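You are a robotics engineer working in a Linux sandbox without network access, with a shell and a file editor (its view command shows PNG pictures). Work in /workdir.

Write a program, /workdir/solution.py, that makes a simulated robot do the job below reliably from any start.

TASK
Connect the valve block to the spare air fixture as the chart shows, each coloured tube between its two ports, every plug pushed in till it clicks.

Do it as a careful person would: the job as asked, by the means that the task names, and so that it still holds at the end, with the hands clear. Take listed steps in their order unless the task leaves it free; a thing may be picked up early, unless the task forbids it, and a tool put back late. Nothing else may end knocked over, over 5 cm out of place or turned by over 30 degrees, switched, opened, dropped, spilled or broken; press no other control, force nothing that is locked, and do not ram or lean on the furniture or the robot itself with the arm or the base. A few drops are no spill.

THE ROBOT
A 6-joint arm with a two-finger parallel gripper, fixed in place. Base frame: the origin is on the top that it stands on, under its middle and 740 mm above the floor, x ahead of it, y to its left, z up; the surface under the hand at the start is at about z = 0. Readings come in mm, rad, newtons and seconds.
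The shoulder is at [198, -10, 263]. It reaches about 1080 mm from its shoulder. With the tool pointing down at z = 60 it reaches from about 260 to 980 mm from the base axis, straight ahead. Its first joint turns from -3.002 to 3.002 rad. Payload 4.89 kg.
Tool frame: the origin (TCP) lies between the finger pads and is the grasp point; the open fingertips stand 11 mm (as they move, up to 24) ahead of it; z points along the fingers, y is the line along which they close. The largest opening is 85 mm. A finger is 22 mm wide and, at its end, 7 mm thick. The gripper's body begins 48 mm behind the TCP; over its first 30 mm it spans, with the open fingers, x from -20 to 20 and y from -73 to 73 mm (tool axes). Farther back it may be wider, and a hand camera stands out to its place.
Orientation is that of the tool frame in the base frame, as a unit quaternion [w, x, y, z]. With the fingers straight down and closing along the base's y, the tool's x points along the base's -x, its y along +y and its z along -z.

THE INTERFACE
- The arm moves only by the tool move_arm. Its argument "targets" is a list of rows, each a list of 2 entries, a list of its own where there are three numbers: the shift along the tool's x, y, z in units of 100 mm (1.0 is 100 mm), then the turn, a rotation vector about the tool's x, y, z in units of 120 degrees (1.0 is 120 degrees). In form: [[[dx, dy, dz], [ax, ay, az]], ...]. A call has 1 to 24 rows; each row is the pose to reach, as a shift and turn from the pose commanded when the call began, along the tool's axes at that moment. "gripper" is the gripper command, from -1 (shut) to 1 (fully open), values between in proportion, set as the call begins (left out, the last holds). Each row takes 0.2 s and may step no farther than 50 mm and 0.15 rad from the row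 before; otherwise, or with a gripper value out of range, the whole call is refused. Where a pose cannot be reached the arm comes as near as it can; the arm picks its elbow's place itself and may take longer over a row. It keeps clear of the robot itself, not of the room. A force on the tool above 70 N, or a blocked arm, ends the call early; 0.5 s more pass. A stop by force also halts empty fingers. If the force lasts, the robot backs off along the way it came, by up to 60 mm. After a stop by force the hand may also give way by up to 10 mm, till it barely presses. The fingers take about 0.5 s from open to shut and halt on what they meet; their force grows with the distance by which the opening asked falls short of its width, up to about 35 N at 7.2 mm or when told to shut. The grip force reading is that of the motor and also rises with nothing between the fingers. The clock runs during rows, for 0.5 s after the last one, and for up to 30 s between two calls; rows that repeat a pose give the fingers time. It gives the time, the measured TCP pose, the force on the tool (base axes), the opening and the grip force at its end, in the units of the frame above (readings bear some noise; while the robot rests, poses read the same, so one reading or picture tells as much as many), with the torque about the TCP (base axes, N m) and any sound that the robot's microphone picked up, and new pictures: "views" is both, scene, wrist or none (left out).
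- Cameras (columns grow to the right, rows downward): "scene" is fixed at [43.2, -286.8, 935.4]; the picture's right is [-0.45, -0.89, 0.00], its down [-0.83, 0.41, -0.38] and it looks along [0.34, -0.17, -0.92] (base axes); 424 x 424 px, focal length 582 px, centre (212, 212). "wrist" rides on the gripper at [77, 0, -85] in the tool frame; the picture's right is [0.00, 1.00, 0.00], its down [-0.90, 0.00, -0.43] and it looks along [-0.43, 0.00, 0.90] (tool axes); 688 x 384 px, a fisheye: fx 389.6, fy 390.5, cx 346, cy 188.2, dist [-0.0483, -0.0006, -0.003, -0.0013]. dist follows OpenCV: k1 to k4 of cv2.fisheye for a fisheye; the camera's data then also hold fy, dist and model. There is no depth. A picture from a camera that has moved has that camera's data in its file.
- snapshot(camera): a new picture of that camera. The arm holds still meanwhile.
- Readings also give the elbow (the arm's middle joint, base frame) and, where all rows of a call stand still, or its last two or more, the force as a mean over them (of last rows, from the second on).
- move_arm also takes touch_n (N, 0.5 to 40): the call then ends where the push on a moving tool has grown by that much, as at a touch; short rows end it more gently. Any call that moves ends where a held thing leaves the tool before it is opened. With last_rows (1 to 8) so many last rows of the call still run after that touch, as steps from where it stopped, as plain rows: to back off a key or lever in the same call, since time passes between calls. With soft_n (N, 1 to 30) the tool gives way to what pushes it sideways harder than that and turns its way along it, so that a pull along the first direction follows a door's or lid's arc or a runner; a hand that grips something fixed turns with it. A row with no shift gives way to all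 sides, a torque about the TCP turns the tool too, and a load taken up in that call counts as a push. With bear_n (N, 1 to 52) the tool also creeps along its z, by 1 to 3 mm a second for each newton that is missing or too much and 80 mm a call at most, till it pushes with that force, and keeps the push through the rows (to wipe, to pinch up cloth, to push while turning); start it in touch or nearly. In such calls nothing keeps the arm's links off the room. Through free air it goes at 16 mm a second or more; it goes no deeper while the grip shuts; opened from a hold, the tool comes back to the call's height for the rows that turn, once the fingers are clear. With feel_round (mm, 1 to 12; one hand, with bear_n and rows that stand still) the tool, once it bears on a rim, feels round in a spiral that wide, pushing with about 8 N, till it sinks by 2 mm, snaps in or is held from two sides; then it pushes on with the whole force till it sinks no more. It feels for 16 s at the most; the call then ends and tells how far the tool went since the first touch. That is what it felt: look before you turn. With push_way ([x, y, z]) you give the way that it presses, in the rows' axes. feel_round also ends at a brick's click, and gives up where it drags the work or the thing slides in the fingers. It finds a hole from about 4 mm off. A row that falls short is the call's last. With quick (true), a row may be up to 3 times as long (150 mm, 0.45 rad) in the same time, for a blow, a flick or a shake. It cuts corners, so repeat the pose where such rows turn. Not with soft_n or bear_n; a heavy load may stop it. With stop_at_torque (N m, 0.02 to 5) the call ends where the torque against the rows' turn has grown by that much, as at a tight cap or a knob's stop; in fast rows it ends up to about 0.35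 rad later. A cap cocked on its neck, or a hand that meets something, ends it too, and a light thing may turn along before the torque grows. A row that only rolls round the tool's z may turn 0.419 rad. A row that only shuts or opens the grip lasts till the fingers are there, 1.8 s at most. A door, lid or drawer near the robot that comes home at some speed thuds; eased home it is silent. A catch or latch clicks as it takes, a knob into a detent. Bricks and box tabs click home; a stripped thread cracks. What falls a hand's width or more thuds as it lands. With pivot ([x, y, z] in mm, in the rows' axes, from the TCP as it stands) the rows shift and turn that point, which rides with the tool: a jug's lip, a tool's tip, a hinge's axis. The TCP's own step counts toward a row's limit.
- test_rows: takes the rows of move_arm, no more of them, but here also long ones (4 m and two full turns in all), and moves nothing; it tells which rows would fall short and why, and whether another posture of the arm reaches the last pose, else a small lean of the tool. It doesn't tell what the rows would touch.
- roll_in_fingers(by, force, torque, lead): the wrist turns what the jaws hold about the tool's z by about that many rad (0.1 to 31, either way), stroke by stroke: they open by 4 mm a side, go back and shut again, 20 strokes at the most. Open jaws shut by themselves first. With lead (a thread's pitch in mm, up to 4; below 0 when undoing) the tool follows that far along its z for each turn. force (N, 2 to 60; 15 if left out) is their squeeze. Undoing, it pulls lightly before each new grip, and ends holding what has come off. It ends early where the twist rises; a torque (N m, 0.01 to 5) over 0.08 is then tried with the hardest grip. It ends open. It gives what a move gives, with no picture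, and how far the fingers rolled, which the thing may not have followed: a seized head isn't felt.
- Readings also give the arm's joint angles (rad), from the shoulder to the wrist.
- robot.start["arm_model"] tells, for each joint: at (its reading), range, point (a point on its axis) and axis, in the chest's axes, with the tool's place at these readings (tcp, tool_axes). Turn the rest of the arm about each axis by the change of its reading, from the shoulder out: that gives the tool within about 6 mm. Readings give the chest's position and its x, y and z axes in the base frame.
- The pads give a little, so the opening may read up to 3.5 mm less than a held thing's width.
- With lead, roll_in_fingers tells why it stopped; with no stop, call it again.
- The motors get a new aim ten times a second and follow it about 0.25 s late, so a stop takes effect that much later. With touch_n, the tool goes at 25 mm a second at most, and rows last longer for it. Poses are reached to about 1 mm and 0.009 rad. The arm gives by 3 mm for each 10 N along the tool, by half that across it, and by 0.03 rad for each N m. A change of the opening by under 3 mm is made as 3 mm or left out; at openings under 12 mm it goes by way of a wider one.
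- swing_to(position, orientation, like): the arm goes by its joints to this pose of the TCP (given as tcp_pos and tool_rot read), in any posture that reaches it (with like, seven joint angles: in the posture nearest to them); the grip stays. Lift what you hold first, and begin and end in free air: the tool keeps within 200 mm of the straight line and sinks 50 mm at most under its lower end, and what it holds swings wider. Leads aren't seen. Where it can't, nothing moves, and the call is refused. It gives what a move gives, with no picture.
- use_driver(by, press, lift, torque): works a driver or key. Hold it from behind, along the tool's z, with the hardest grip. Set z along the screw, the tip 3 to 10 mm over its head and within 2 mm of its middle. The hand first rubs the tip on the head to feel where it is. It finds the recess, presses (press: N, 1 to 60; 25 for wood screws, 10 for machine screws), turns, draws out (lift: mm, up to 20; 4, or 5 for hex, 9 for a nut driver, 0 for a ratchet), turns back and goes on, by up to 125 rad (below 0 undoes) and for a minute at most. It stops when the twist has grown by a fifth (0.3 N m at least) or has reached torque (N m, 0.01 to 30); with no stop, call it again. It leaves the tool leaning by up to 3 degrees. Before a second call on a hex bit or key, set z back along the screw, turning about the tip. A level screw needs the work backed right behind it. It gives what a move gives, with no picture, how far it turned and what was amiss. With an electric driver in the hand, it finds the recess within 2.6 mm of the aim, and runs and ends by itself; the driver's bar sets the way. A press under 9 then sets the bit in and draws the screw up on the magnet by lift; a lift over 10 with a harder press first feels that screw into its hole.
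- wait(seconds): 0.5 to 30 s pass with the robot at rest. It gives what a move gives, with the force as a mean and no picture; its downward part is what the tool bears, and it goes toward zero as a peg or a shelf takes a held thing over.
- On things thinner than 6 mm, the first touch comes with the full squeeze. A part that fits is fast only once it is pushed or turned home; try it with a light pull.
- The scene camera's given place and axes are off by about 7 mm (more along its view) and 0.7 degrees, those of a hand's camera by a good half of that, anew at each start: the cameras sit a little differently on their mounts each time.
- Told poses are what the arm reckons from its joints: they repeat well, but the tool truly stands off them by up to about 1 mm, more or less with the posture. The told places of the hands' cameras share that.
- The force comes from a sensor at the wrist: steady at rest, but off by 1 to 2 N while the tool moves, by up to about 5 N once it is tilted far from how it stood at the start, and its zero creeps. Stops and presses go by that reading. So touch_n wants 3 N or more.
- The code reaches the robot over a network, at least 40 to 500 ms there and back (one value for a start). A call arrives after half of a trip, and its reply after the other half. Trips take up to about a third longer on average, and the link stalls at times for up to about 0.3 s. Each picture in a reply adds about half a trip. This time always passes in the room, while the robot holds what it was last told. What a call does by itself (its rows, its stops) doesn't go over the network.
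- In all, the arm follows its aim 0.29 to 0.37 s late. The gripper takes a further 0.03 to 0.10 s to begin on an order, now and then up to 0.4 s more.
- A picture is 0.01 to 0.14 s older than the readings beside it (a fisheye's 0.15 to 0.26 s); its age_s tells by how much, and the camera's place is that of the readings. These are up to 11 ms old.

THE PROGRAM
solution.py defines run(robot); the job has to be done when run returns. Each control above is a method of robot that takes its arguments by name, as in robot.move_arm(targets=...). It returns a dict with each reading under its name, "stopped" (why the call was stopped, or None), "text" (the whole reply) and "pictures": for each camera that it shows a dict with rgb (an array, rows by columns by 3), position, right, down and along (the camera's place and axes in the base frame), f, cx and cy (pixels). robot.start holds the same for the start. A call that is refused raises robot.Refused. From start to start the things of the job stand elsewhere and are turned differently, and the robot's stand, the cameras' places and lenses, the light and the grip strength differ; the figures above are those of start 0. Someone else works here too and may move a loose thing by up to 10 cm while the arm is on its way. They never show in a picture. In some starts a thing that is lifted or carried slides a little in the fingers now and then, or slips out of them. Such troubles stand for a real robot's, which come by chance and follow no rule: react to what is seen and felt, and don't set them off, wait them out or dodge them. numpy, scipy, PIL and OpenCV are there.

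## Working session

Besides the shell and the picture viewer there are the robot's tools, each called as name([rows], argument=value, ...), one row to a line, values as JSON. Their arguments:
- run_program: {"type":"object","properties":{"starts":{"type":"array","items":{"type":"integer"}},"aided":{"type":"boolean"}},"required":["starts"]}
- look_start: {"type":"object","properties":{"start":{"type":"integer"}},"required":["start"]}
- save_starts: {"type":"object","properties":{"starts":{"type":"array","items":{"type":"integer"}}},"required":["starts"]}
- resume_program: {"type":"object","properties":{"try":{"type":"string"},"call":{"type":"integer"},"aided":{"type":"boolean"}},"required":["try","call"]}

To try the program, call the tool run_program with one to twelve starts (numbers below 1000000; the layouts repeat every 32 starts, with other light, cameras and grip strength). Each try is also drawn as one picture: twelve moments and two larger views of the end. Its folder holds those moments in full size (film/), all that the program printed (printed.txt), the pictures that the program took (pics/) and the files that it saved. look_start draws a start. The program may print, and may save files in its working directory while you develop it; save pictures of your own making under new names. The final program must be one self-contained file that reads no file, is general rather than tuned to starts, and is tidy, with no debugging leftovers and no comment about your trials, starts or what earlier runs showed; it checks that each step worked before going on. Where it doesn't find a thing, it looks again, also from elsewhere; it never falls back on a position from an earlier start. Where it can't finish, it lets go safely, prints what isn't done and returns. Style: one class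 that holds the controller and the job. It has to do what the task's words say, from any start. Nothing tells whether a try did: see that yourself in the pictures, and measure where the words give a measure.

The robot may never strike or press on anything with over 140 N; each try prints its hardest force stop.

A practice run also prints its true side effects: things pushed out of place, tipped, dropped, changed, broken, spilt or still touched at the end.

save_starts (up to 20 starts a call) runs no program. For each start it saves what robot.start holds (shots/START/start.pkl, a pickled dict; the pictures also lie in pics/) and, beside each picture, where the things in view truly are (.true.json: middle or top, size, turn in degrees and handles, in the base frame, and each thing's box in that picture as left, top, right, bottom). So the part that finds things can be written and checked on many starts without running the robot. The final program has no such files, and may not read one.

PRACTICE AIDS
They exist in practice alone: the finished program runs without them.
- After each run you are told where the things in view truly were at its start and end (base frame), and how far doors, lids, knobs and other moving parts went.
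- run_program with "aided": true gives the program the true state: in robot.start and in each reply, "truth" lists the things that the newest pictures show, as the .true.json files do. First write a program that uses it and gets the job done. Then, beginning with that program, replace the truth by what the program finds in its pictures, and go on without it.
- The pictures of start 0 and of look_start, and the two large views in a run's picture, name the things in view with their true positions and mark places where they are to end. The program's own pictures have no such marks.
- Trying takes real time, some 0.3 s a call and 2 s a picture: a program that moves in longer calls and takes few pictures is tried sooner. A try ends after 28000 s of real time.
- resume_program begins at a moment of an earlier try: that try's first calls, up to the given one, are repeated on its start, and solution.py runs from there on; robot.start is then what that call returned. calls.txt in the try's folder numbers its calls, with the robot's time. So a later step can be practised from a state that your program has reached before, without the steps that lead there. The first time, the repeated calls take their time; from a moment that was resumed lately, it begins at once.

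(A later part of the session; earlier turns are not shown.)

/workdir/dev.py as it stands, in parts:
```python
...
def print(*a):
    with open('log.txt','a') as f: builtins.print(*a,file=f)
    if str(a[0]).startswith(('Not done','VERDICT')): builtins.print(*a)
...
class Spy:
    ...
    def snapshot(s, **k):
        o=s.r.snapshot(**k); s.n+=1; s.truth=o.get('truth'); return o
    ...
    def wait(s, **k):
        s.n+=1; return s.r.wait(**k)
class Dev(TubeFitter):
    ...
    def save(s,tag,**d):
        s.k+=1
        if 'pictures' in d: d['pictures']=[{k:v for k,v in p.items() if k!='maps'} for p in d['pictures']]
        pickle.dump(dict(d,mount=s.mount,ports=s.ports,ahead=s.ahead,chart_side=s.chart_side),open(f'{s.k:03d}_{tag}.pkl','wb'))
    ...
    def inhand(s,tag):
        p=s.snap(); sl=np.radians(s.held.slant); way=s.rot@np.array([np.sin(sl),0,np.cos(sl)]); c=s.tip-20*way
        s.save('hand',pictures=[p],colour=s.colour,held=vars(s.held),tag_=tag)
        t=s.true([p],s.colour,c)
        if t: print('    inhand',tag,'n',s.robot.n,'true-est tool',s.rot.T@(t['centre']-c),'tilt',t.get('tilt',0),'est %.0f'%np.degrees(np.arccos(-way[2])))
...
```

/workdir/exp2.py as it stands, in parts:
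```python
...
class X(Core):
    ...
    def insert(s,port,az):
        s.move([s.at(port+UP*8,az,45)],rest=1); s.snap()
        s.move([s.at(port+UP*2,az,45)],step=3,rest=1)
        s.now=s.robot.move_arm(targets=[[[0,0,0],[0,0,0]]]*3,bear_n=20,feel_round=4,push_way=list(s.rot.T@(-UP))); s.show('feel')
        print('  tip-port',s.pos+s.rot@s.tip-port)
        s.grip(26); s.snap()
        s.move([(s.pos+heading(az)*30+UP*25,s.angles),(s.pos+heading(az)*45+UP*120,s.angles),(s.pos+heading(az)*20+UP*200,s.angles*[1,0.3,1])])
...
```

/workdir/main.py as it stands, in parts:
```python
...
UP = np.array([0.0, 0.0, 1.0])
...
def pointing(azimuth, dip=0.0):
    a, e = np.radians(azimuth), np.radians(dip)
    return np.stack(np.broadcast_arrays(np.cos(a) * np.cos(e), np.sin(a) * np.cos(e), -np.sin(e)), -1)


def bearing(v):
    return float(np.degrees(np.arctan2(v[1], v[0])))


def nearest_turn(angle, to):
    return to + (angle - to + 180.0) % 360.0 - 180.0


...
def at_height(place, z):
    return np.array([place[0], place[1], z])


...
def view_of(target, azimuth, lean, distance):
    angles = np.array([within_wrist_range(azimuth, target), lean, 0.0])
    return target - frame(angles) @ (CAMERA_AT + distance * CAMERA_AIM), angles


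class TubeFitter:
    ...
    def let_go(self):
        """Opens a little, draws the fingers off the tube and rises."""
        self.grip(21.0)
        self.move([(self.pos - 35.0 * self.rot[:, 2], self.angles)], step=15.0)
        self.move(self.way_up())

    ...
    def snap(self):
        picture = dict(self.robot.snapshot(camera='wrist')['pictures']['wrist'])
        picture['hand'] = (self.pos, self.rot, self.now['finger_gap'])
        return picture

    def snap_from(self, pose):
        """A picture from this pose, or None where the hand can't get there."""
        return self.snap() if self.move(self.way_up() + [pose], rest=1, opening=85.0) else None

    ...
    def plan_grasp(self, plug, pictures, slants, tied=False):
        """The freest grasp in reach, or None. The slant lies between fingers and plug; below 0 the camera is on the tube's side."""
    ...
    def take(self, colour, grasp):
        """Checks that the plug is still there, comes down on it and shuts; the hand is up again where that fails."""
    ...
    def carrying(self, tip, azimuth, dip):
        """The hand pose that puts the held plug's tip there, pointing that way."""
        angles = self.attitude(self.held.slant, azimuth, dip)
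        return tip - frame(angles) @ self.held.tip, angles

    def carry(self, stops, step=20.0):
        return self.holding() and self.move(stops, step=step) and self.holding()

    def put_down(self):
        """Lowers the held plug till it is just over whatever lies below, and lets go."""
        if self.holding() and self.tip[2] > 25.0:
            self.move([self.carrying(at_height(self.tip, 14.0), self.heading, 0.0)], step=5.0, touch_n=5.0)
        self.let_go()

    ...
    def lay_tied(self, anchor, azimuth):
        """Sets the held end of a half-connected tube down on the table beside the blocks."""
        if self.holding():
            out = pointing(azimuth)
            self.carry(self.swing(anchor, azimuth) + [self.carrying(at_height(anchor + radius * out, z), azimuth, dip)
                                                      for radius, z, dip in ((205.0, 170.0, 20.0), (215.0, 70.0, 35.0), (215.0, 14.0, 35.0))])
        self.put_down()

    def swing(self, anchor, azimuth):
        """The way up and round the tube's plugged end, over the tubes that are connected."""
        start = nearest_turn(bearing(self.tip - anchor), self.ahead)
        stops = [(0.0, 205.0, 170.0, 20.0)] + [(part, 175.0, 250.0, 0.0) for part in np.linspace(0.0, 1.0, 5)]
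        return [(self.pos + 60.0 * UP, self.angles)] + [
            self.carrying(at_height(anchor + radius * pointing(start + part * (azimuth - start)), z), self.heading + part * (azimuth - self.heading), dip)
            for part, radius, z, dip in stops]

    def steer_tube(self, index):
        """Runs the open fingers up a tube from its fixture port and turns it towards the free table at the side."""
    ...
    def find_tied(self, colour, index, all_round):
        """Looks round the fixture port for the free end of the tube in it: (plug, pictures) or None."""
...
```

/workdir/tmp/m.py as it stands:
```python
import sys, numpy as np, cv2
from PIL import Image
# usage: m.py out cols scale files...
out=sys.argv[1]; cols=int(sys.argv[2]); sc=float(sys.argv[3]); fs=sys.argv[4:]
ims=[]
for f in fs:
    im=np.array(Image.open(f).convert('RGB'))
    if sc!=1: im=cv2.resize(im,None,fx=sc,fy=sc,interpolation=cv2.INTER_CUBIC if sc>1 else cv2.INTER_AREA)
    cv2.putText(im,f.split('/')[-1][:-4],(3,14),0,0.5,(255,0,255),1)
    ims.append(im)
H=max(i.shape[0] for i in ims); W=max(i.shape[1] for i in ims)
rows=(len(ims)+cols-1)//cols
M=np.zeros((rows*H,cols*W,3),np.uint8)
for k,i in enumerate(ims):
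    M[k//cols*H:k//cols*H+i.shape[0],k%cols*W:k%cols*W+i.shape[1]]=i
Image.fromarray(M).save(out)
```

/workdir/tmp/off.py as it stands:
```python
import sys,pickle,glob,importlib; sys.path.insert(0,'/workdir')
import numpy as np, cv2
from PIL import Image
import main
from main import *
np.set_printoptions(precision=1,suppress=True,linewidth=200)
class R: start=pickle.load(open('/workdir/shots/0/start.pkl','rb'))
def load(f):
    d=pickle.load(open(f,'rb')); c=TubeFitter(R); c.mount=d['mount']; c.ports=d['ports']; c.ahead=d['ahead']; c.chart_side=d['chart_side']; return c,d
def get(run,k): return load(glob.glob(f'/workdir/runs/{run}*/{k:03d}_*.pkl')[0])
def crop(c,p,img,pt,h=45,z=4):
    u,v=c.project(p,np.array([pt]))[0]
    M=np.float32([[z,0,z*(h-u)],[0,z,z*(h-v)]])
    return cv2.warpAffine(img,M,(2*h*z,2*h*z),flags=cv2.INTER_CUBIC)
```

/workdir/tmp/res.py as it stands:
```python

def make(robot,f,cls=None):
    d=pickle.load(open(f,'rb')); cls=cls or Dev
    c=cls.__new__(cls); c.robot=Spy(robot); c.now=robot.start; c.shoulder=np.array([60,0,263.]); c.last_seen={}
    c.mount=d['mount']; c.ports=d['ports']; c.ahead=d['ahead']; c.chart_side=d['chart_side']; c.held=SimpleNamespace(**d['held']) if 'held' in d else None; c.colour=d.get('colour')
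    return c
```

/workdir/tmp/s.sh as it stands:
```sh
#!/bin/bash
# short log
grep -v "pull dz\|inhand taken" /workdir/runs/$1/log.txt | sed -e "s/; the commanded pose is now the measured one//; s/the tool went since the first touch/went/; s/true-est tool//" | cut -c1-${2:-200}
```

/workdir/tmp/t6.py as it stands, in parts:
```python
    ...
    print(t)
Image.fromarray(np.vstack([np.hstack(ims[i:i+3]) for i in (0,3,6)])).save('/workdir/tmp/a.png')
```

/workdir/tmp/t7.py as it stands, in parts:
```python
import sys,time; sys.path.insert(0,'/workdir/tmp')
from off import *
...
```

```bash
cd /workdir; cp main.py tmp/main_v2.py; tmp/s.sh 020_start3 170 | sed -n 3,48p; echo; tmp/s.sh 020_start7 170 | sed -n 3,75p
```

```text
== first white n 16 t 34.4
  find 2 white 330.0 n 23  0.99 [ 494. -229.    6.    1.    0.] err [ 0.6 -0.   0.2] dip 0 | 0.94 [ 222. -238.    6.  184.    0.] err [ 0.7 -0.3  0.2] dip 0 
  find 3 white 40.0 n 33  0.96 [ 493. -229.    6.    2.    0.] err [ 0.3 -0.2  0.2] dip 0 
  take True n 39 slant 52.0 kind (52.0, 0, 0.0) depth 5.3 open 24.0 clut 0.0 gap 14.0 [14.4 -0.  38.5]
    inhand over n 47  [-0.5  0.4  1.1] tilt 1 est 0
   ! call 50 t 97.7 pos [ 266.5 -562.6   73.3] F [2.1, -0.5, 1.6] gap 14.0 ['went: [-1.0, -0.9, -11.4]', 'heard: snap']
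  push True n 51 az 230 tip-port [  0.4  -0.4 -13.4] ang [229.7  55.6  -0. ]
== second white n 54 t 104.7
  find 6 white 150.0 n 62  0.93 [ 416. -377.   15.   65.   28.] err [1.1 1.2 0.5] dip 2 
  STEER
== second white n 71 t 143.8
  find 7 white 150.0 n 79  0.97 [ 405. -367.   14.   70.   25.] err [ 0.  -0.7  0.8] dip 2 
  take True n 84 slant 35.0 kind (35.0, 0, 0.0) depth 10.0 open 24.0 clut 0.0 gap 13.7 [10.9 -0.  38.1]
    inhand over n 90  [-4.8 -0.4 17.2] tilt 16 est 0
   ! call 93 t 194.1 pos [ 402.  -620.4   76.1] F [-0.8, 0.2, -0.5] gap 12.1 ['went: [3.4, 0.0, -12.6]']
   ! call 94 t 196.5 pos [ 403.6 -620.8   74.6] F [-1.0, 6.2, 24.4] gap 12.1 []
   ! call 95 t 198.9 pos [ 404.4 -621.2   73.2] F [0.3, 8.4, 34.7] gap 12.1 []
   ! call 99 t 216.4 pos [ 403.3 -620.9   74.9] F [-0.5, -0.3, -0.1] gap 12.1 ['went: [4.7, -0.7, -4.9]']
   ! call 103 t 240.7 pos [ 403.8 -621.3   74.4] F [1.8, -3.5, 5.6] gap 12.1 ['went: [9.2, -1.3, -8.3]']
   ! call 107 t 258.6 pos [ 403.6 -621.4   74.5] F [-1.1, 0.6, 1.4] gap 12.1 ['went: [7.5, -0.5, -7.0]']
  push False n 108 az -15 tip-port [ 4.7  0.4 10.1] ang [-15.3  37.2   0.7]
  LAY TIED
== second white n 113 t 276.9
  find 10 white 150.0 n 120 
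  find 11 white 150.0 n 127  0.63 [ 398. -392.   28.   40.   78.] err [1.9 1.9 0.1] dip -11 
  find 12 white 40.0 n 134 
  find 13 white 150.0 n 141 
  find 14 white 150.0 n 156 
  find 15 white 150.0 n 164 
  find 16 white 150.0 n 171 
  STEER
== second white n 178 t 374.4
  find 17 white 150.0 n 186  0.81 [ 388. -386.   23.  344.   50.] err [1.9 0.1 0.9] dip 4 
  find 18 white 40.0 n 193  0.78 [ 387. -386.   23.  345.   48.] err [1.4 0.2 0.6] dip 2 
  take True n 198 slant 35.0 kind (35.0, 0, 0.0) depth 10.0 open 24.0 clut 0.0 gap 12.5 [11.4 -0.  38.1]
    inhand over n 204  [-2.3 -0.   3.1] tilt 6 est 0
   ! call 207 t 429.4 pos [ 401.4 -621.7   80.3] F [-1.1, 0.3, 0.1] gap 12.1 ['went: [3.1, -1.1, -11.9]', 'heard: snap']
  push True n 208 az -15 tip-port [  0.8  -0.2 -13.1] ang [-15.3  40.    0.5]
== first red n 211 t 436.5
  find 21 red 330.0 n 218  0.94 [ 419. -312.    6.  343.   -0.] err [ 0.6 -0.1  0.2] dip 0 | 0.89 [ 156. -236.    6.  165.   -0.] err [-0.3  0.4  0.2] dip 0 
  find 22 red 40.0 n 230  0.99 [ 157. -237.    6.  165.   -0.] err [ 0.4 -0.5  0.2] dip 0 
   ! call 232 t 463.0 pos [ 166.  -239.8  147.9] F [0.0, 0.9, -1.6] gap 24.6 ['stops so far: 1', "stopped in row 10: the arm was blocked (arm near the robot's body)"]
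  take False n 233 slant 45.0 kind (45.0, 0, 0.0) depth 5.3 open 24.0 clut 0.0 gap 24.6 
== first red n 233 t 464.6
  find 23 red 330.0 n 240  0.94 [ 419. -312.    6.  343.   -0.] err [ 0.7 -0.   0.2] dip 0 | 0.92 [ 157. -236.    6.  165.   -0.] err [-0.2  0.4  0.2] dip 0 
  find 24 red 40.0 n 252  0.98 [ 157. -237.    6.  165.   -0.] err [ 0.  -0.6  0.2] dip 0 

== first white n 16 t 38.7
  find 2 white 330.0 n 23  1.00 [ 493. -190.    6.    6.    0.] err [-0.4 -0.7  0.2] dip 0 | 0.94 [ 224. -222.    6.  188.    0.] err [ 1.2 -0.9  0.2] dip 0 
  find 3 white 40.0 n 35  0.99 [ 224. -222.    6.  187.   -0.] err [ 1.4 -0.7  0.2] dip 0 
  take True n 40 slant 45.0 kind (45.0, 0, 0.0) depth 5.3 open 24.0 clut 0.1 gap 14.0 [13.   0.  40.2]
    inhand over n 47  [0.1 0.5 1.4] tilt 1 est 0
   ! call 50 t 101.8 pos [ 267.4 -510.1   77. ] F [0.3, -0.6, 1.2] gap 14.0 ['went: [-1.1, -1.1, -13.4]', 'heard: snap']
  push True n 51 az 230 tip-port [ -1.2  -0.3 -11.9] ang [229.7  47.5  -0.5]
== second white n 54 t 109.3
  find 6 white 150.0 n 62  0.89 [ 381. -311.   19.   63.   38.] err [ 0.2  0.5 -2.7] dip 1 
  take True n 67 slant 35.0 kind (35.0, 0, 0.0) depth 5.3 open 24.0 clut 1.0 gap 13.6 [ 8.6  0.  42.6]
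    inhand over n 73  [-1.   0.5 11.3] tilt 12 est 0
   ! call 76 t 171.4 pos [ 401.4 -577.2   76.9] F [0.1, -1.0, -0.5] gap 12.0 ['went: [-1.3, -5.5, -15.2]']
   ! call 80 t 190.7 pos [ 401.8 -569.5   75.2] F [-0.8, -1.2, -0.4] gap 12.0 ['went: [0.6, -0.5, -3.3]']
   ! call 81 t 193.3 pos [ 402.1 -569.7   74.9] F [-5.8, 6.3, 25.0] gap 12.0 []
   ! call 82 t 195.9 pos [ 402.9 -570.2   71.7] F [-4.4, 7.0, 33.2] gap 12.0 []
   ! call 86 t 213.8 pos [ 412.6 -569.8   72.1] F [0.1, -0.4, 0.9] gap 12.0 ['went: [9.1, 0.2, -3.1]']
   ! call 90 t 231.3 pos [ 406.8 -571.1   71.4] F [-1.6, -1.5, 0.0] gap 12.0 ['went: [1.8, -1.9, -5.2]']
   ! call 91 t 233.9 pos [ 407.8 -571.4   70.3] F [-3.7, 7.1, 26.5] gap 12.0 []
   ! call 92 t 236.5 pos [ 407.9 -571.5   70.2] F [-4.9, 8.5, 33.9] gap 12.0 []
  push False n 93 az -15 tip-port [ 1.1  1.4 -3.9] ang [-12.9  39.6   1.6]
  LAY TIED
== second white n 98 t 256.4
  find 9 white 150.0 n 105 
  find 10 white 150.0 n 112 
  STEER
== second white n 120 t 305.9
  find 11 white 150.0 n 128 
  find 12 white 150.0 n 135  0.36 [ 406. -372.   13.  133.   22.] err [-0.6  1.5 -0.2] dip -2 
  find 13 white 40.0 n 142  0.39 [ 408. -373.   13.  133.   23.] err [1.  0.2 0. ] dip -1 
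  find 14 white 150.0 n 149 
  find 15 white 150.0 n 164 
  find 16 white 150.0 n 172 
  find 17 white 150.0 n 179 
  STEER
== second white n 186 t 422.9
  find 18 white 150.0 n 194 
  find 19 white 150.0 n 201 
  find 20 white 150.0 n 208 
  find 21 white 150.0 n 223 
  find 22 white 150.0 n 231 
  find 23 white 150.0 n 238 
  STEER
== second white n 245 t 530.8
  find 24 white 150.0 n 253 
  find 25 white 150.0 n 260  0.40 [ 403. -371.   13.  132.   12.] err [0.4 1.6 0.9] dip -9 
  find 26 white 40.0 n 267 
  find 27 white 150.0 n 274 
  find 28 white 150.0 n 289 
  find 29 white 150.0 n 297 
  find 30 white 150.0 n 304 
  STEER
== second white n 311 t 648.5
  find 31 white 150.0 n 319  0.55 [ 391. -355.   25.  151.   60.] err [-0.3  3.5 -1.5] dip -1 
  find 32 white 40.0 n 326  0.77 [ 392. -357.   26.  165.   64.] err [ 0.2  1.3 -0.9] dip 3 
  take False n 334 slant 35.0 kind (35.0, 0, -12.0) depth 10.0 open 24.0 clut 1.0 gap 24.0 
== second white n 334 t 690.9
  find 33 white 150.0 n 341  0.36 [ 399. -369.   11.  132.   17.] err [-0.7  2.7 -0.7] dip -2 
  find 34 white 40.0 n 348 
  find 35 white 150.0 n 355 
  find 36 white 150.0 n 362 
  find 37 white 150.0 n 377 
  find 38 white 150.0 n 385 
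  find 39 white 150.0 n 392 
  STEER
== second white n 399 t 807.2
  find 40 white 150.0 n 407  0.36 [ 399. -366.   10.  124.   16.] err [-2.5  7.  -2.2] dip -5 
  find 41 white 40.0 n 414  0.43 [ 389. -353.    6.  126.   10.] err [-12.3  20.5  -5.2] dip -11 
  take False n 422 slant 70.0 kind (70.0, 0, 0.0) depth 5.3 open 24.0 clut 0.5 gap 24.0 
  STEER
Not done: the white tube (5 to C) is plugged into the fixture only.
== first red n 429 t 870.4
  find 42 red 330.0 n 437  0.92 [ 380. -342.    6.  319.    0.] err [ 0.6 -1.2 -0.8] dip -4 | 0.92 [ 137. -226.    6.  164.   -0.] err [0.  0.5 0.2] dip 0 
  ASIDE red
```

```bash
cd /workdir && for r in 020_start15 020_start0; do tmp/s.sh $r 150 | grep -v "find \|^chart\|^survey" | sed -e 's/ open 24.0//; s/slant [0-9.]* kind//' ; done | grep -v "^== \|push True" | head -70; cat > tmp/pk.py <<'EOF'
import sys; sys.path.insert(0,'/workdir/tmp')
from off import *
# usage: pk.py cols scale run:k[:i] ...
ims=[]
for a in sys.argv[3:]:
    a=a.split(':'); c,d=get(a[0],int(a[1]))
    for i,p in enumerate(d['pictures']):
        if len(a)<3 or str(i) in a[2]:
            im=p['rgb'].copy(); cv2.putText(im,'%s:%s:%d'%(a[0],a[1],i),(3,14),0,0.5,(255,0,255),1); ims.append(cv2.resize(im,None,fx=float(sys.argv[2]),fy=float(sys.argv[2]),interpolation=cv2.INTER_AREA))
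n=int(sys.argv[1]); ims+=[ims[0]*0]*(-len(ims)%n)
Image.fromarray(np.vstack([np.hstack(ims[i:i+n]) for i in range(0,len(ims),n)])).save('/workdir/tmp/a.png')
EOF
python3 tmp/pk.py 2 1 020_start3:8 020_start3:9 020_start7:7 020_start7:8 020_start7:12:1 020_start7:13:1
```

```text
  take True n 37  (45.0, 0, 0.0) depth 5.3 clut 0.1 gap 12.1 [12.7 -0.  40.5]
    inhand over n 45  [-0.1 -0.2  0.2] tilt 1 est 0
   ! call 48 t 108.2 pos [ 267.7 -560.8   76.9] F [-0.1, 0.1, 4.4] gap 12.1 ['went: [-0.9, -1.3, -9.2]']
   ! call 49 t 110.9 pos [ 267.6 -561.    76.5] F [0.3, 4.8, 28.4] gap 12.1 []
   ! call 50 t 113.5 pos [ 267.6 -561.1   74.9] F [0.8, 6.0, 35.2] gap 12.1 ['heard: snap']
  take True n 71  (35.0, 0, 0.0) depth 10.0 clut 0.0 gap 13.6 [11.2 -0.  37.7]
    inhand over n 77  [-0.1 -0.3  2.2] tilt 2 est 1
   ! call 80 t 177.2 pos [ 398.6 -621.    80.5] F [0.6, -1.0, 1.1] gap 13.6 ['went: [1.1, -0.3, -12.7]', 'heard: snap']
  take True n 105  (45.0, 0, 0.0) depth 5.3 clut 0.0 gap 13.9 [13.   0.  40.3]
    inhand over n 113  [-1.3 -0.3  1. ] tilt 1 est 0
   ! call 116 t 248.7 pos [ 261.2 -516.8   74.5] F [-0.2, 0.5, 4.5] gap 13.9 ['went: [-1.6, -0.5, -13.8]', 'heard: snap']
  take True n 133  (35.0, 0, 0.0) depth 10.0 clut 0.0 gap 13.3 [10.7  0.  38.1]
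    inhand over n 138  [-0.6 -0.2  0.5] tilt 2 est 0
   ! call 141 t 300.6 pos [ 399.5 -469.4   79.2] F [1.1, -1.6, 0.4] gap 13.3 ['went: [1.5, 0.5, -10.4]', 'heard: snap']
  take True n 167  (45.0, 0, 0.0) depth 5.3 clut 0.0 gap 13.9 [12.9  0.  40.1]
    inhand over n 174  [ 0.3 -0.1  1.4] tilt 4 est 0
   ! call 177 t 366.3 pos [ 260.9 -479.1   76. ] F [-0.8, 0.5, 4.9] gap 13.9 ['went: [-2.1, -1.0, -10.9]', 'heard: snap']
  take True n 194  (35.0, 0, 0.0) depth 10.0 clut 0.0 gap 13.6 [11.1 -0.  38. ]
    inhand over n 200  [-0.2 -0.1  1.1] tilt 3 est 0
   ! call 203 t 421.6 pos [ 399.2 -548.9   80.7] F [0.8, -2.2, 0.3] gap 13.6 ['went: [2.2, -0.8, -10.8]', 'heard: snap']
  take True n 228  (45.0, 0, 0.0) depth 5.3 clut 0.0 gap 13.9 [12.7  0.  40.3]
    inhand over n 235  [-0.5 -0.3  1.4] tilt 0 est 0
   ! call 238 t 490.7 pos [ 260.2 -575.2   75.8] F [-0.5, 1.3, 4.5] gap 13.9 ['went: [-3.2, 1.0, -14.9]', 'heard: snap']
  take True n 255  (35.0, 0, 0.0) depth 10.0 clut 0.0 gap 13.9 [11.7  0.  38.4]
    inhand over n 261  [-0.5  0.2  0.6] tilt 3 est 0
   ! call 264 t 547.4 pos [ 398.9 -505.2   80.5] F [1.0, -1.6, 0.4] gap 13.9 ['went: [1.5, 0.4, -12.8]', 'heard: snap']
  take True n 289  (45.0, 0, 0.0) depth 5.3 clut 0.0 gap 13.9 [12.7 -0.  40.5]
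    inhand over n 297  [-1.2 -0.4  0.5] tilt 0 est 0
   ! call 300 t 620.9 pos [ 260.2 -612.4   75.3] F [-1.3, 0.7, 4.2] gap 13.9 ['went: [-2.9, 0.2, -14.5]', 'heard: snap']
  take True n 317  (35.0, 0, 0.0) depth 10.0 clut 0.0 gap 13.9 [10.9  0.  38.5]
    inhand over n 322  [-1.6  0.5  2.1] tilt 1 est 0
   ! call 325 t 678.3 pos [ 402.3 -577.3   86. ] F [0.1, -1.0, 0.4] gap 13.3 ['went: [3.4, 0.2, -8.4]']
   ! call 326 t 680.9 pos [ 402.7 -577.7   85.1] F [-4.4, 3.8, 25.6] gap 13.3 []
   ! call 327 t 683.5 pos [ 402.5 -577.5   78.7] F [-6.0, 8.3, 35.1] gap 12.4 ['heard: snap']
VERDICT ok
  take True n 39  (45.0, 0, 0.0) depth 5.3 clut 0.0 gap 14.0 [13.1 -0.  39.9]
    inhand over n 46  [-1.1 -0.1  1.1] tilt 1 est 0
   ! call 49 t 109.0 pos [ 267.5 -459.9   75.2] F [1.2, 1.2, 4.9] gap 14.0 ['went: [-0.7, -1.0, -13.1]', 'heard: snap']
  take True n 66  (35.0, 15, -12.0) depth 5.3 clut 1.4 gap 12.4 [ 8.3  0.  42.2]
    inhand over n 72  [1.1 0.1 1.4] tilt 4 est 0
   ! call 75 t 169.3 pos [ 403.5 -522.    82.1] F [1.0, -0.5, 3.6] gap 11.9 ['went: [1.9, -0.4, -13.7]', 'heard: snap']
  ASIDE red
  take True n 120  (75.0, 0, 0.0) depth 5.3 clut 0.0 gap 14.0 [25.9 -0.  28.7]
  LAY LOOSE ('red', np.float64(-310.0))
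  take True n 150  (45.0, 0, 0.0) depth 5.3 clut 0.0 gap 14.0 [12.   0.  40.4]
    inhand over n 158  [-1.3 -0.4  1.1] tilt 1 est 0
   ! call 161 t 331.4 pos [ 260.5 -416.7   74.7] F [0.6, -0.3, 3.2] gap 14.0 ['went: [-1.6, -0.4, -14.0]', 'heard: snap']
  STEER
  take True n 195  (35.0, 0, 12.0) depth 10.0 clut 2.1 gap 12.4 [10.8  0.  38.5]
    inhand over n 201  [-0.4  0.1  1.1] tilt 5 est 0
   ! call 204 t 433.6 pos [ 399.7 -369.5   80.6] F [2.5, -0.2, 2.6] gap 11.9 ['went: [1.7, 0.7, -13.4]', 'heard: snap']
  take True n 231  (45.0, 0, 0.0) depth 5.3 clut 0.0 gap 14.0 [12.4 -0.  40.7]
    inhand over n 238  [-0.2 -0.2  1.7] tilt 3 est 0
   ! call 241 t 504.7 pos [ 260.6 -378.6   75.7] F [1.9, 0.6, 4.1] gap 14.0 ['went: [-1.8, -0.6, -11.5]', 'heard: snap']
  take True n 258  (35.0, 0, 0.0) depth 10.0 clut 0.0 gap 13.5 [11.2 -0.  38.2]
    inhand over n 264  [-0.8  0.   1.6] tilt 2 est 0
   ! call 267 t 564.8 pos [ 399.5 -448.9   81.2] F [2.5, 0.3, 3.1] gap 12.4 ['went: [1.9, -0.3, -13.3]', 'heard: snap']
  take True n 292  (45.0, 0, 0.0) depth 5.3 clut 0.0 gap 14.0 [12.9  0.  40.6]
    inhand over n 300  [-0.5 -0.1  1.4] tilt 1 est 0
   ! call 303 t 641.9 pos [ 260.5 -475.2   75.4] F [0.5, 0.3, 1.6] gap 14.0 ['went: [-1.5, 0.2, -14.2]', 'heard: snap']
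  take True n 320  (35.0, 0, 0.0) depth 10.0 clut 0.1 gap 13.5 [10.9 -0.  38.3]
    inhand over n 325  [-0.6  0.2  0.6] tilt 4 est 0
   ! call 328 t 700.3 pos [ 400.5 -405.2   80. ] F [1.5, -1.4, 3.0] gap 12.4 ['went: [3.1, 0.8, -13.9]', 'heard: snap']
  take True n 353  (45.0, 0, 0.0) depth 5.3 clut 0.0 gap 14.0 [13.2  0.  39.6]
    inhand over n 360  [-0.9  0.3  1.3] tilt 1 est 0
   ! call 363 t 768.6 pos [ 261.6 -512.3   75.1] F [1.6, 0.7, 1.3] gap 14.0 ['went: [-1.2, 0.3, -13.5]', 'heard: snap']
  take True n 380  (35.0, 0, 0.0) depth 10.0 clut 0.0 gap 13.5 [10.7  0.  38.3]
    inhand over n 386  [-0.9  0.2  0.8] tilt 4 est 0
   ! call 389 t 828.6 pos [ 400.6 -477.    79.5] F [0.9, 0.3, 2.4] gap 13.5 ['went: [2.5, 0.6, -13.5]', 'heard: snap']
VERDICT ok
```

View /workdir/tmp/a.png

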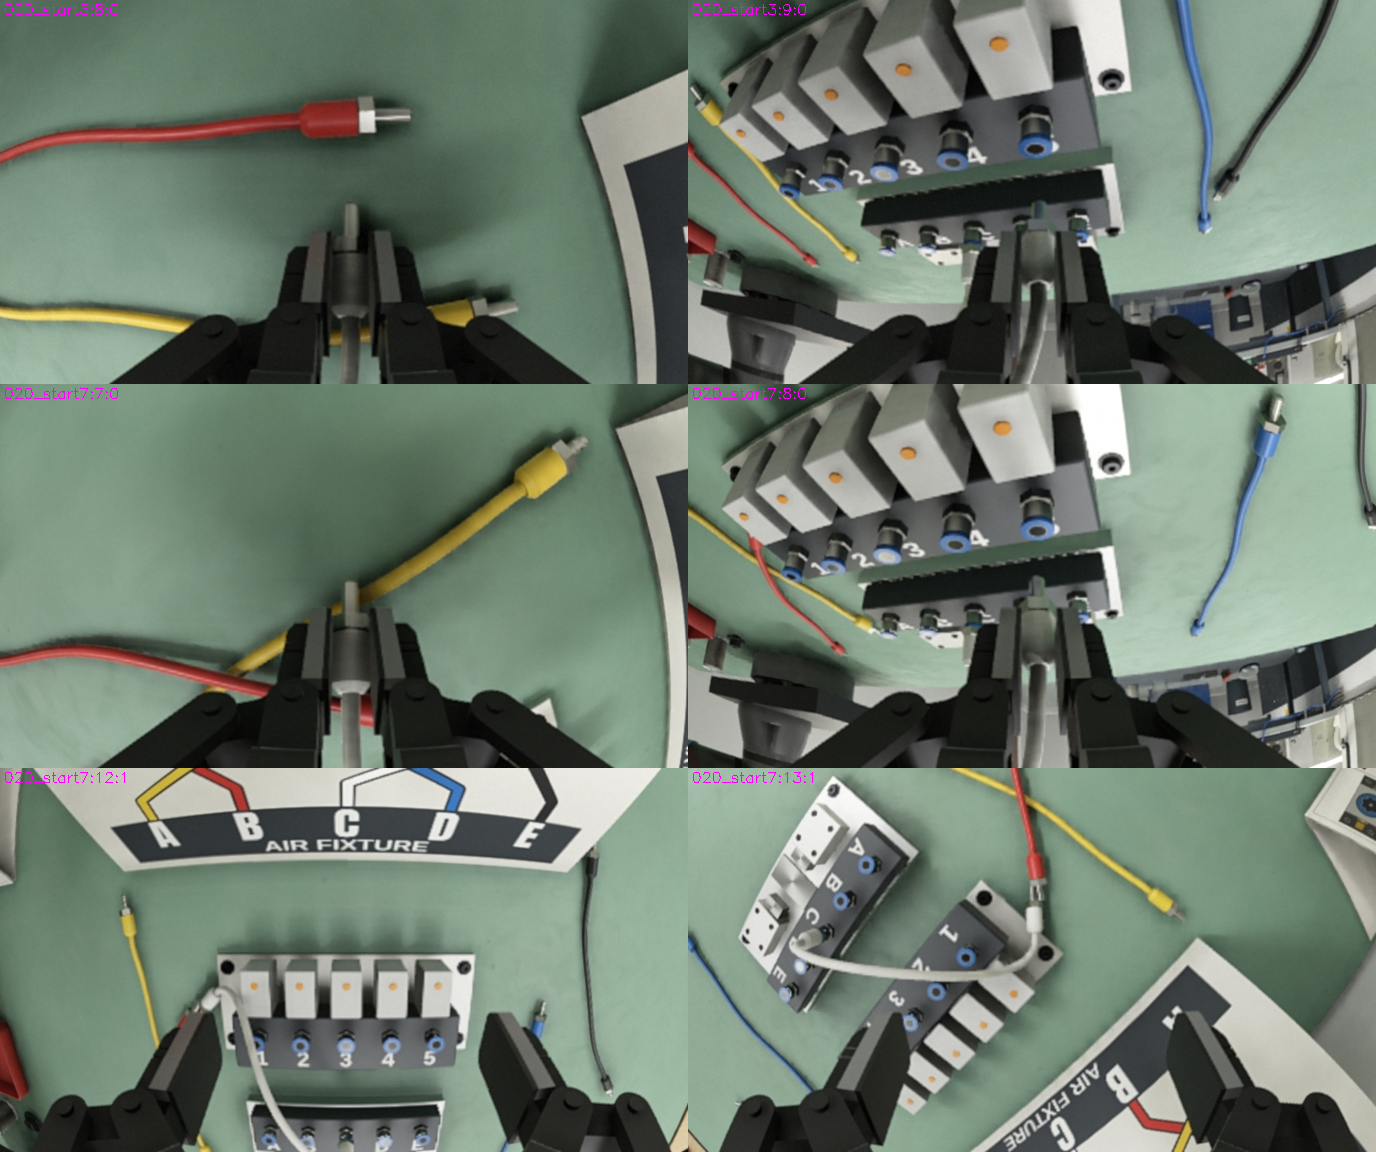

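```bash
cd /workdir && sed -n 81,92p runs/020_start3/calls.txt | tr '\n' ';'; python3 - <<'EOF'
import pickle
d=pickle.load(open('/workdir/runs/020_start3/008_hand.pkl','rb')); d.pop('pictures'); open('/workdir/tmp/st.pkl','wb').write(pickle.dumps(d))
EOF
cat > tmp/e3.py <<'EOF'

def run(robot):
    c=make(robot,'/workdir/tmp/st.pkl'); anchor,port=c.ports[0,2],c.ports[1,4]
    line, span = nearest_turn(bearing(port - anchor), c.ahead), np.linalg.norm((port - anchor)[:2]); azimuth=-15.
    stops=c.swing(anchor,line)+[c.carrying(at_height(anchor + (span + 55.0) * pointing(line), 170.0), 0.5 * (line + azimuth), 45.0),
                    c.carrying(at_height(anchor + (span + 20.0) * pointing(line), 110.0), azimuth, 80.0),
                    c.carrying(port + 25.0 * UP, azimuth, 90.0)]
    for k,s in enumerate(stops):
        c.carry([s]); print(k,c.now['time'],c.tip,c.now['force'],c.now['finger_gap']); c.inhand(str(k))
        cv2.imwrite(f's{k}.png',robot.snapshot(camera='scene')['pictures']['scene']['rgb'][...,::-1])
EOF
cat main.py dev.py tmp/res.py tmp/e3.py > solution.py
```

```text
81 163.8 s move_arm;82 164.0 s snapshot;83 166.8 s move_arm;84 168.2 s move_arm;85 168.4 s snapshot;86 174.3 s move_arm;87 176.3 s move_arm;88 176.5 s test_rows;89 180.7 s move_arm;90 180.9 s snapshot;91 182.8 s move_arm;92 184.4 s move_arm;
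```

resume_program(try="020_start3", call=84, aided=true)

```text
start 3: the program ran to its end; ended at 193 s after 30 calls; force stops 0; side effects: white tube b is still touched; picture: runs/021_start3/film.png
truly, at the start (base frame, mm): red air tube middle [288.0, -272.0, 4.0]; red plug middle [426.0, -314.0, 6.0], turned -106.0 degrees; red plug middle [149.0, -234.0, 6.0], turned -106.0 degrees; blue air tube middle [299.0, -706.0, 4.0]; blue plug middle [442.0, -683.0, 6.0], turned -82.0 degrees; blue plug middle [156.0, -724.0, 6.0], turned -82.0 degrees; yellow air tube middle [302.0, -359.0, 4.0]; yellow plug middle [441.0, -396.0, 6.0], turned -104.0 degrees; yellow plug middle [162.0, -325.0, 6.0], turned -104.0 degrees; black air tube middle [371.0, -766.0, 4.0]; black plug middle [512.0, -795.0, 6.0], turned -103.0 degrees; black plug middle [231.0, -732.0, 6.0], turned -103.0 degrees; white air tube middle [357.0, -231.0, 4.0]; white plug middle [501.0, -229.0, 6.0], turned -88.0 degrees; white plug middle [213.0, -238.0, 6.0], turned -88.0 degrees; tube chart middle [617.0, -550.0, 133.0], turned -89.0 degrees
truly, at the end (base frame, mm): red air tube middle [288.0, -272.0, 4.0]; red plug middle [426.0, -314.0, 6.0], turned -106.0 degrees; red plug middle [149.0, -234.0, 6.0], turned -106.0 degrees; blue air tube middle [299.0, -706.0, 4.0]; blue plug middle [442.0, -683.0, 6.0], turned -82.0 degrees; blue plug middle [156.0, -724.0, 6.0], turned -82.0 degrees; yellow air tube middle [301.0, -360.0, 4.0]; yellow plug middle [440.0, -397.0, 6.0], turned -102.0 degrees; yellow plug middle [162.0, -325.0, 6.0], turned -104.0 degrees; black air tube middle [371.0, -766.0, 4.0]; black plug middle [512.0, -795.0, 6.0], turned -103.0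 degrees; black plug middle [231.0, -732.0, 6.0], turned -103.0 degrees; white air tube middle [334.0, -569.0, 149.0]; white plug middle [280.0, -545.0, 59.0], turned 138.0 degrees; white plug middle [382.0, -616.0, 100.0], turned 46.0 degrees; tube chart middle [617.0, -550.0, 133.0], turned -89.0 degrees
```

```bash
cd /workdir && cat runs/021_start3/log.txt; sed -n 232,233p runs/020_start3/calls.txt; ls runs/020_start3/film
```

```text
0 169.8 [ 413.7 -343.5   62.8] [1.3, -0.6, -0.2] 13.3
    inhand 0 n 2 true-est tool [-1.8 -0.8  3.8] tilt 59 est 65
1 172.5 [ 394.  -374.   170.1] [1.1, -0.7, -0.2] 12.5
    inhand 1 n 4 true-est tool [-0.9 -0.3  4.3] tilt 64 est 70
2 174.8 [ 376.7 -399.5  249.6] [1.2, -0.8, -0.6] 12.1
    inhand 2 n 6 true-est tool [-1.7 -0.7  3.8] tilt 84 est 90
3 177.1 [ 426.5 -447.4  250.4] [1.3, -1.0, -0.6] 12.5
    inhand 3 n 8 true-est tool [-2.3 -1.2  4.3] tilt 84 est 90
4 179.5 [ 451.7 -512.2  248.9] [1.4, -0.7, 0.2] 12.5
    inhand 4 n 10 true-est tool [-2.2 -0.8  3.6] tilt 84 est 90
5 181.8 [ 452.7 -580.5  250.6] [1.1, 0.9, 0.0] 12.5
    inhand 5 n 12 true-est tool [-2.6 -0.   4.4] tilt 84 est 90
6 184.1 [ 424.3 -644.4  250.6] [0.5, 0.8, -0.9] 12.5
    inhand 6 n 14 true-est tool [-2.1  0.2  3.3] tilt 84 est 90
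7 187.2 [ 430.4 -647.6  169.1] [0.6, 0.1, -0.2] 12.5
    inhand 7 n 16 true-est tool [-2.5  0.1  4. ] tilt 39 est 45
8 190.1 [ 401.6 -628.5  110.5] [0.2, 0.2, -0.6] 12.1
    inhand 8 n 18 true-est tool [-1.6  0.2  4.3] tilt 4 est 10
9 192.2 [ 385.2 -616.9   81.8] [-0.2, -0.2, -1.2] 12.1
    inhand 9 n 20 true-est tool [-1.8 -0.   3.5] tilt 6 est 0
232 463.0 s move_arm
233 464.6 s move_arm
00_0s.png
01_45s.png
02_70s.png
03_111s.png
04_150s.png
05_241s.png
06_308s.png
07_429s.png
08_536s.png
09_741s.png
10_875s.png
11_1019s.png
```

```bash
cd /workdir && cat >> tmp/res.py <<'EOF'
def where(s,tag,colour,index,side=True):
    a=s.ports[0,index]
    p=s.snap_from(view_of(s.ports.mean((0,1))+[30,40,0],s.ahead+90,-12.,400.))
    q=s.snap_from(view_of(a+[80,80,40],s.ahead+140,40.,380.)) if side else None
    T={tuple(t['centre']):t for r in (p,q) if r for t in r['truth'] if t['name']==colour+' plug' and np.linalg.norm(t['centre']-a)>30}.values()
    print('WHERE',tag,'n',s.robot.n,[(t['centre'],t.get('tilt'),'az %.0f r %.0f'%(bearing(t['centre']-a),np.linalg.norm((t['centre']-a)[:2]))) for t in T])
    cv2.imwrite(f'w_{s.robot.n:03d}_{tag}.png',np.hstack([r['rgb'][:,100:600,::-1] for r in (p,q) if r]))
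def to_hover(c,index,vi,azimuth):
    anchor,port=c.ports[0,index],c.ports[1,vi]
    line, span = nearest_turn(bearing(port - anchor), c.ahead), np.linalg.norm((port - anchor)[:2])
    c.carry(c.swing(anchor,line)+[c.carrying(at_height(anchor + (span + 55.0) * pointing(line), 170.0), 0.5 * (line + azimuth), 45.0),
                    c.carrying(at_height(anchor + (span + 20.0) * pointing(line), 110.0), azimuth, 80.0),
                    c.carrying(port + 25.0 * UP, azimuth, 90.0),c.carrying(port + 5.0 * UP, azimuth, 90.0)])
    c.robot.wait(seconds=10)
def regrasp(c,colour,index):
    f=c.find_tied(colour,index,False); g=f and c.plan_grasp(*f,(35.,28.),tied=True)
    return bool(g and c.take(colour,g))
EOF
cat > tmp/e3.py <<'EOF'

def run(robot):
    c=make(robot,'/workdir/tmp/st.pkl'); anchor=c.ports[0,2]
    to_hover(c,2,4,-15.); c.lay_tied(anchor,53.); where(c,'laid','white',2)
    if not regrasp(c,'white',2): return
    to_hover(c,2,4,-15.)
    out=pointing(60.)
    c.carry(c.swing(anchor,60.)+[c.carrying(at_height(anchor + r * out, z), 60., dip) for r,z,dip in ((235,170,0),(265,80,5),(250,30,15),(235,14,25))])
    print(c.now['force']); c.put_down(); where(c,'stretched','white',2)
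    if not regrasp(c,'white',2): return
    to_hover(c,2,4,-15.); c.let_go(); where(c,'dropped','white',2)
    c.steer_tube(2); where(c,'steered','white',2)
EOF
cat main.py dev.py tmp/res.py tmp/e3.py > solution.py
```

```text
(no output)
```

resume_program(try="020_start3", call=84, aided=true)

```text
start 3: the program ran to its end; ended at 357 s after 70 calls; force stops 0; side effects: none; picture: runs/022_start3/film.png
truly, at the start (base frame, mm): red air tube middle [288.0, -272.0, 4.0]; red plug middle [426.0, -314.0, 6.0], turned -106.0 degrees; red plug middle [149.0, -234.0, 6.0], turned -106.0 degrees; blue air tube middle [299.0, -706.0, 4.0]; blue plug middle [442.0, -683.0, 6.0], turned -82.0 degrees; blue plug middle [156.0, -724.0, 6.0], turned -82.0 degrees; yellow air tube middle [302.0, -359.0, 4.0]; yellow plug middle [441.0, -396.0, 6.0], turned -104.0 degrees; yellow plug middle [162.0, -325.0, 6.0], turned -104.0 degrees; black air tube middle [371.0, -766.0, 4.0]; black plug middle [512.0, -795.0, 6.0], turned -103.0 degrees; black plug middle [231.0, -732.0, 6.0], turned -103.0 degrees; white air tube middle [357.0, -231.0, 4.0]; white plug middle [501.0, -229.0, 6.0], turned -88.0 degrees; white plug middle [213.0, -238.0, 6.0], turned -88.0 degrees; tube chart middle [617.0, -550.0, 133.0], turned -89.0 degrees
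truly, at the end (base frame, mm): red air tube middle [288.0, -272.0, 4.0]; red plug middle [426.0, -314.0, 6.0], turned -106.0 degrees; red plug middle [149.0, -234.0, 6.0], turned -106.0 degrees; blue air tube middle [299.0, -706.0, 4.0]; blue plug middle [442.0, -683.0, 6.0], turned -82.0 degrees; blue plug middle [156.0, -724.0, 6.0], turned -82.0 degrees; yellow air tube middle [301.0, -360.0, 4.0]; yellow plug middle [440.0, -397.0, 6.0], turned -102.0 degrees; yellow plug middle [162.0, -325.0, 6.0], turned -104.0 degrees; black air tube middle [371.0, -766.0, 4.0]; black plug middle [512.0, -795.0, 6.0], turned -103.0 degrees; black plug middle [231.0, -732.0, 6.0], turned -103.0 degrees; white air tube middle [347.0, -567.0, 134.0]; white plug middle [280.0, -545.0, 59.0], turned 138.0 degrees; white plug middle [389.0, -617.0, 75.0], turned -16.0 degrees; scrap tray middle [295.0, -18.0, 15.0], turned -90.0 degrees
```

```bash
cd /workdir && tmp/s.sh 022_start3 170; python3 tmp/m.py tmp/a.png 2 0.9 runs/022_start3/w_*.png
```

```text
  LAY TIED
WHERE laid n 13 [([412.0, -362.0, 10.0], 66, 'az 54 r 225')]
  find 1 white 150.0 n 20  0.97 [ 410. -369.   14.   63.   25.] err [ 0.9 -0.1  0.7] dip 1 
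  take True n 25 slant 35.0 kind (35.0, 0, 12.0) depth 10.0 open 24.0 clut 0.0 gap 12.1 [11.1 -0.  37.7]
[0.8, -0.5, 0.1]
WHERE stretched n 39 [([392.0, -352.0, 11.0], 65, 'az 60 r 223')]
  find 3 white 150.0 n 46  0.97 [ 391. -359.   15.   71.   26.] err [ 0.9 -0.3  0.1] dip 1 
  take True n 51 slant 35.0 kind (35.0, 0, 0.0) depth 10.0 open 24.0 clut 0.0 gap 12.5 [11.  -0.  38.7]
WHERE dropped n 63 [([389.0, -617.0, 75.0], 13, 'az -34 r 130')]
  STEER
   ! call 64 t 345.3 pos [ 202.3 -365.3  258.2] F [0.5, 1.0, 0.0] gap 22.2 ["out of reach, approached as far as the arm can: row 2 (row 2: the arm would meet the robot's 
WHERE steered n 70 [([389.0, -617.0, 75.0], 13, 'az -34 r 130')]
```

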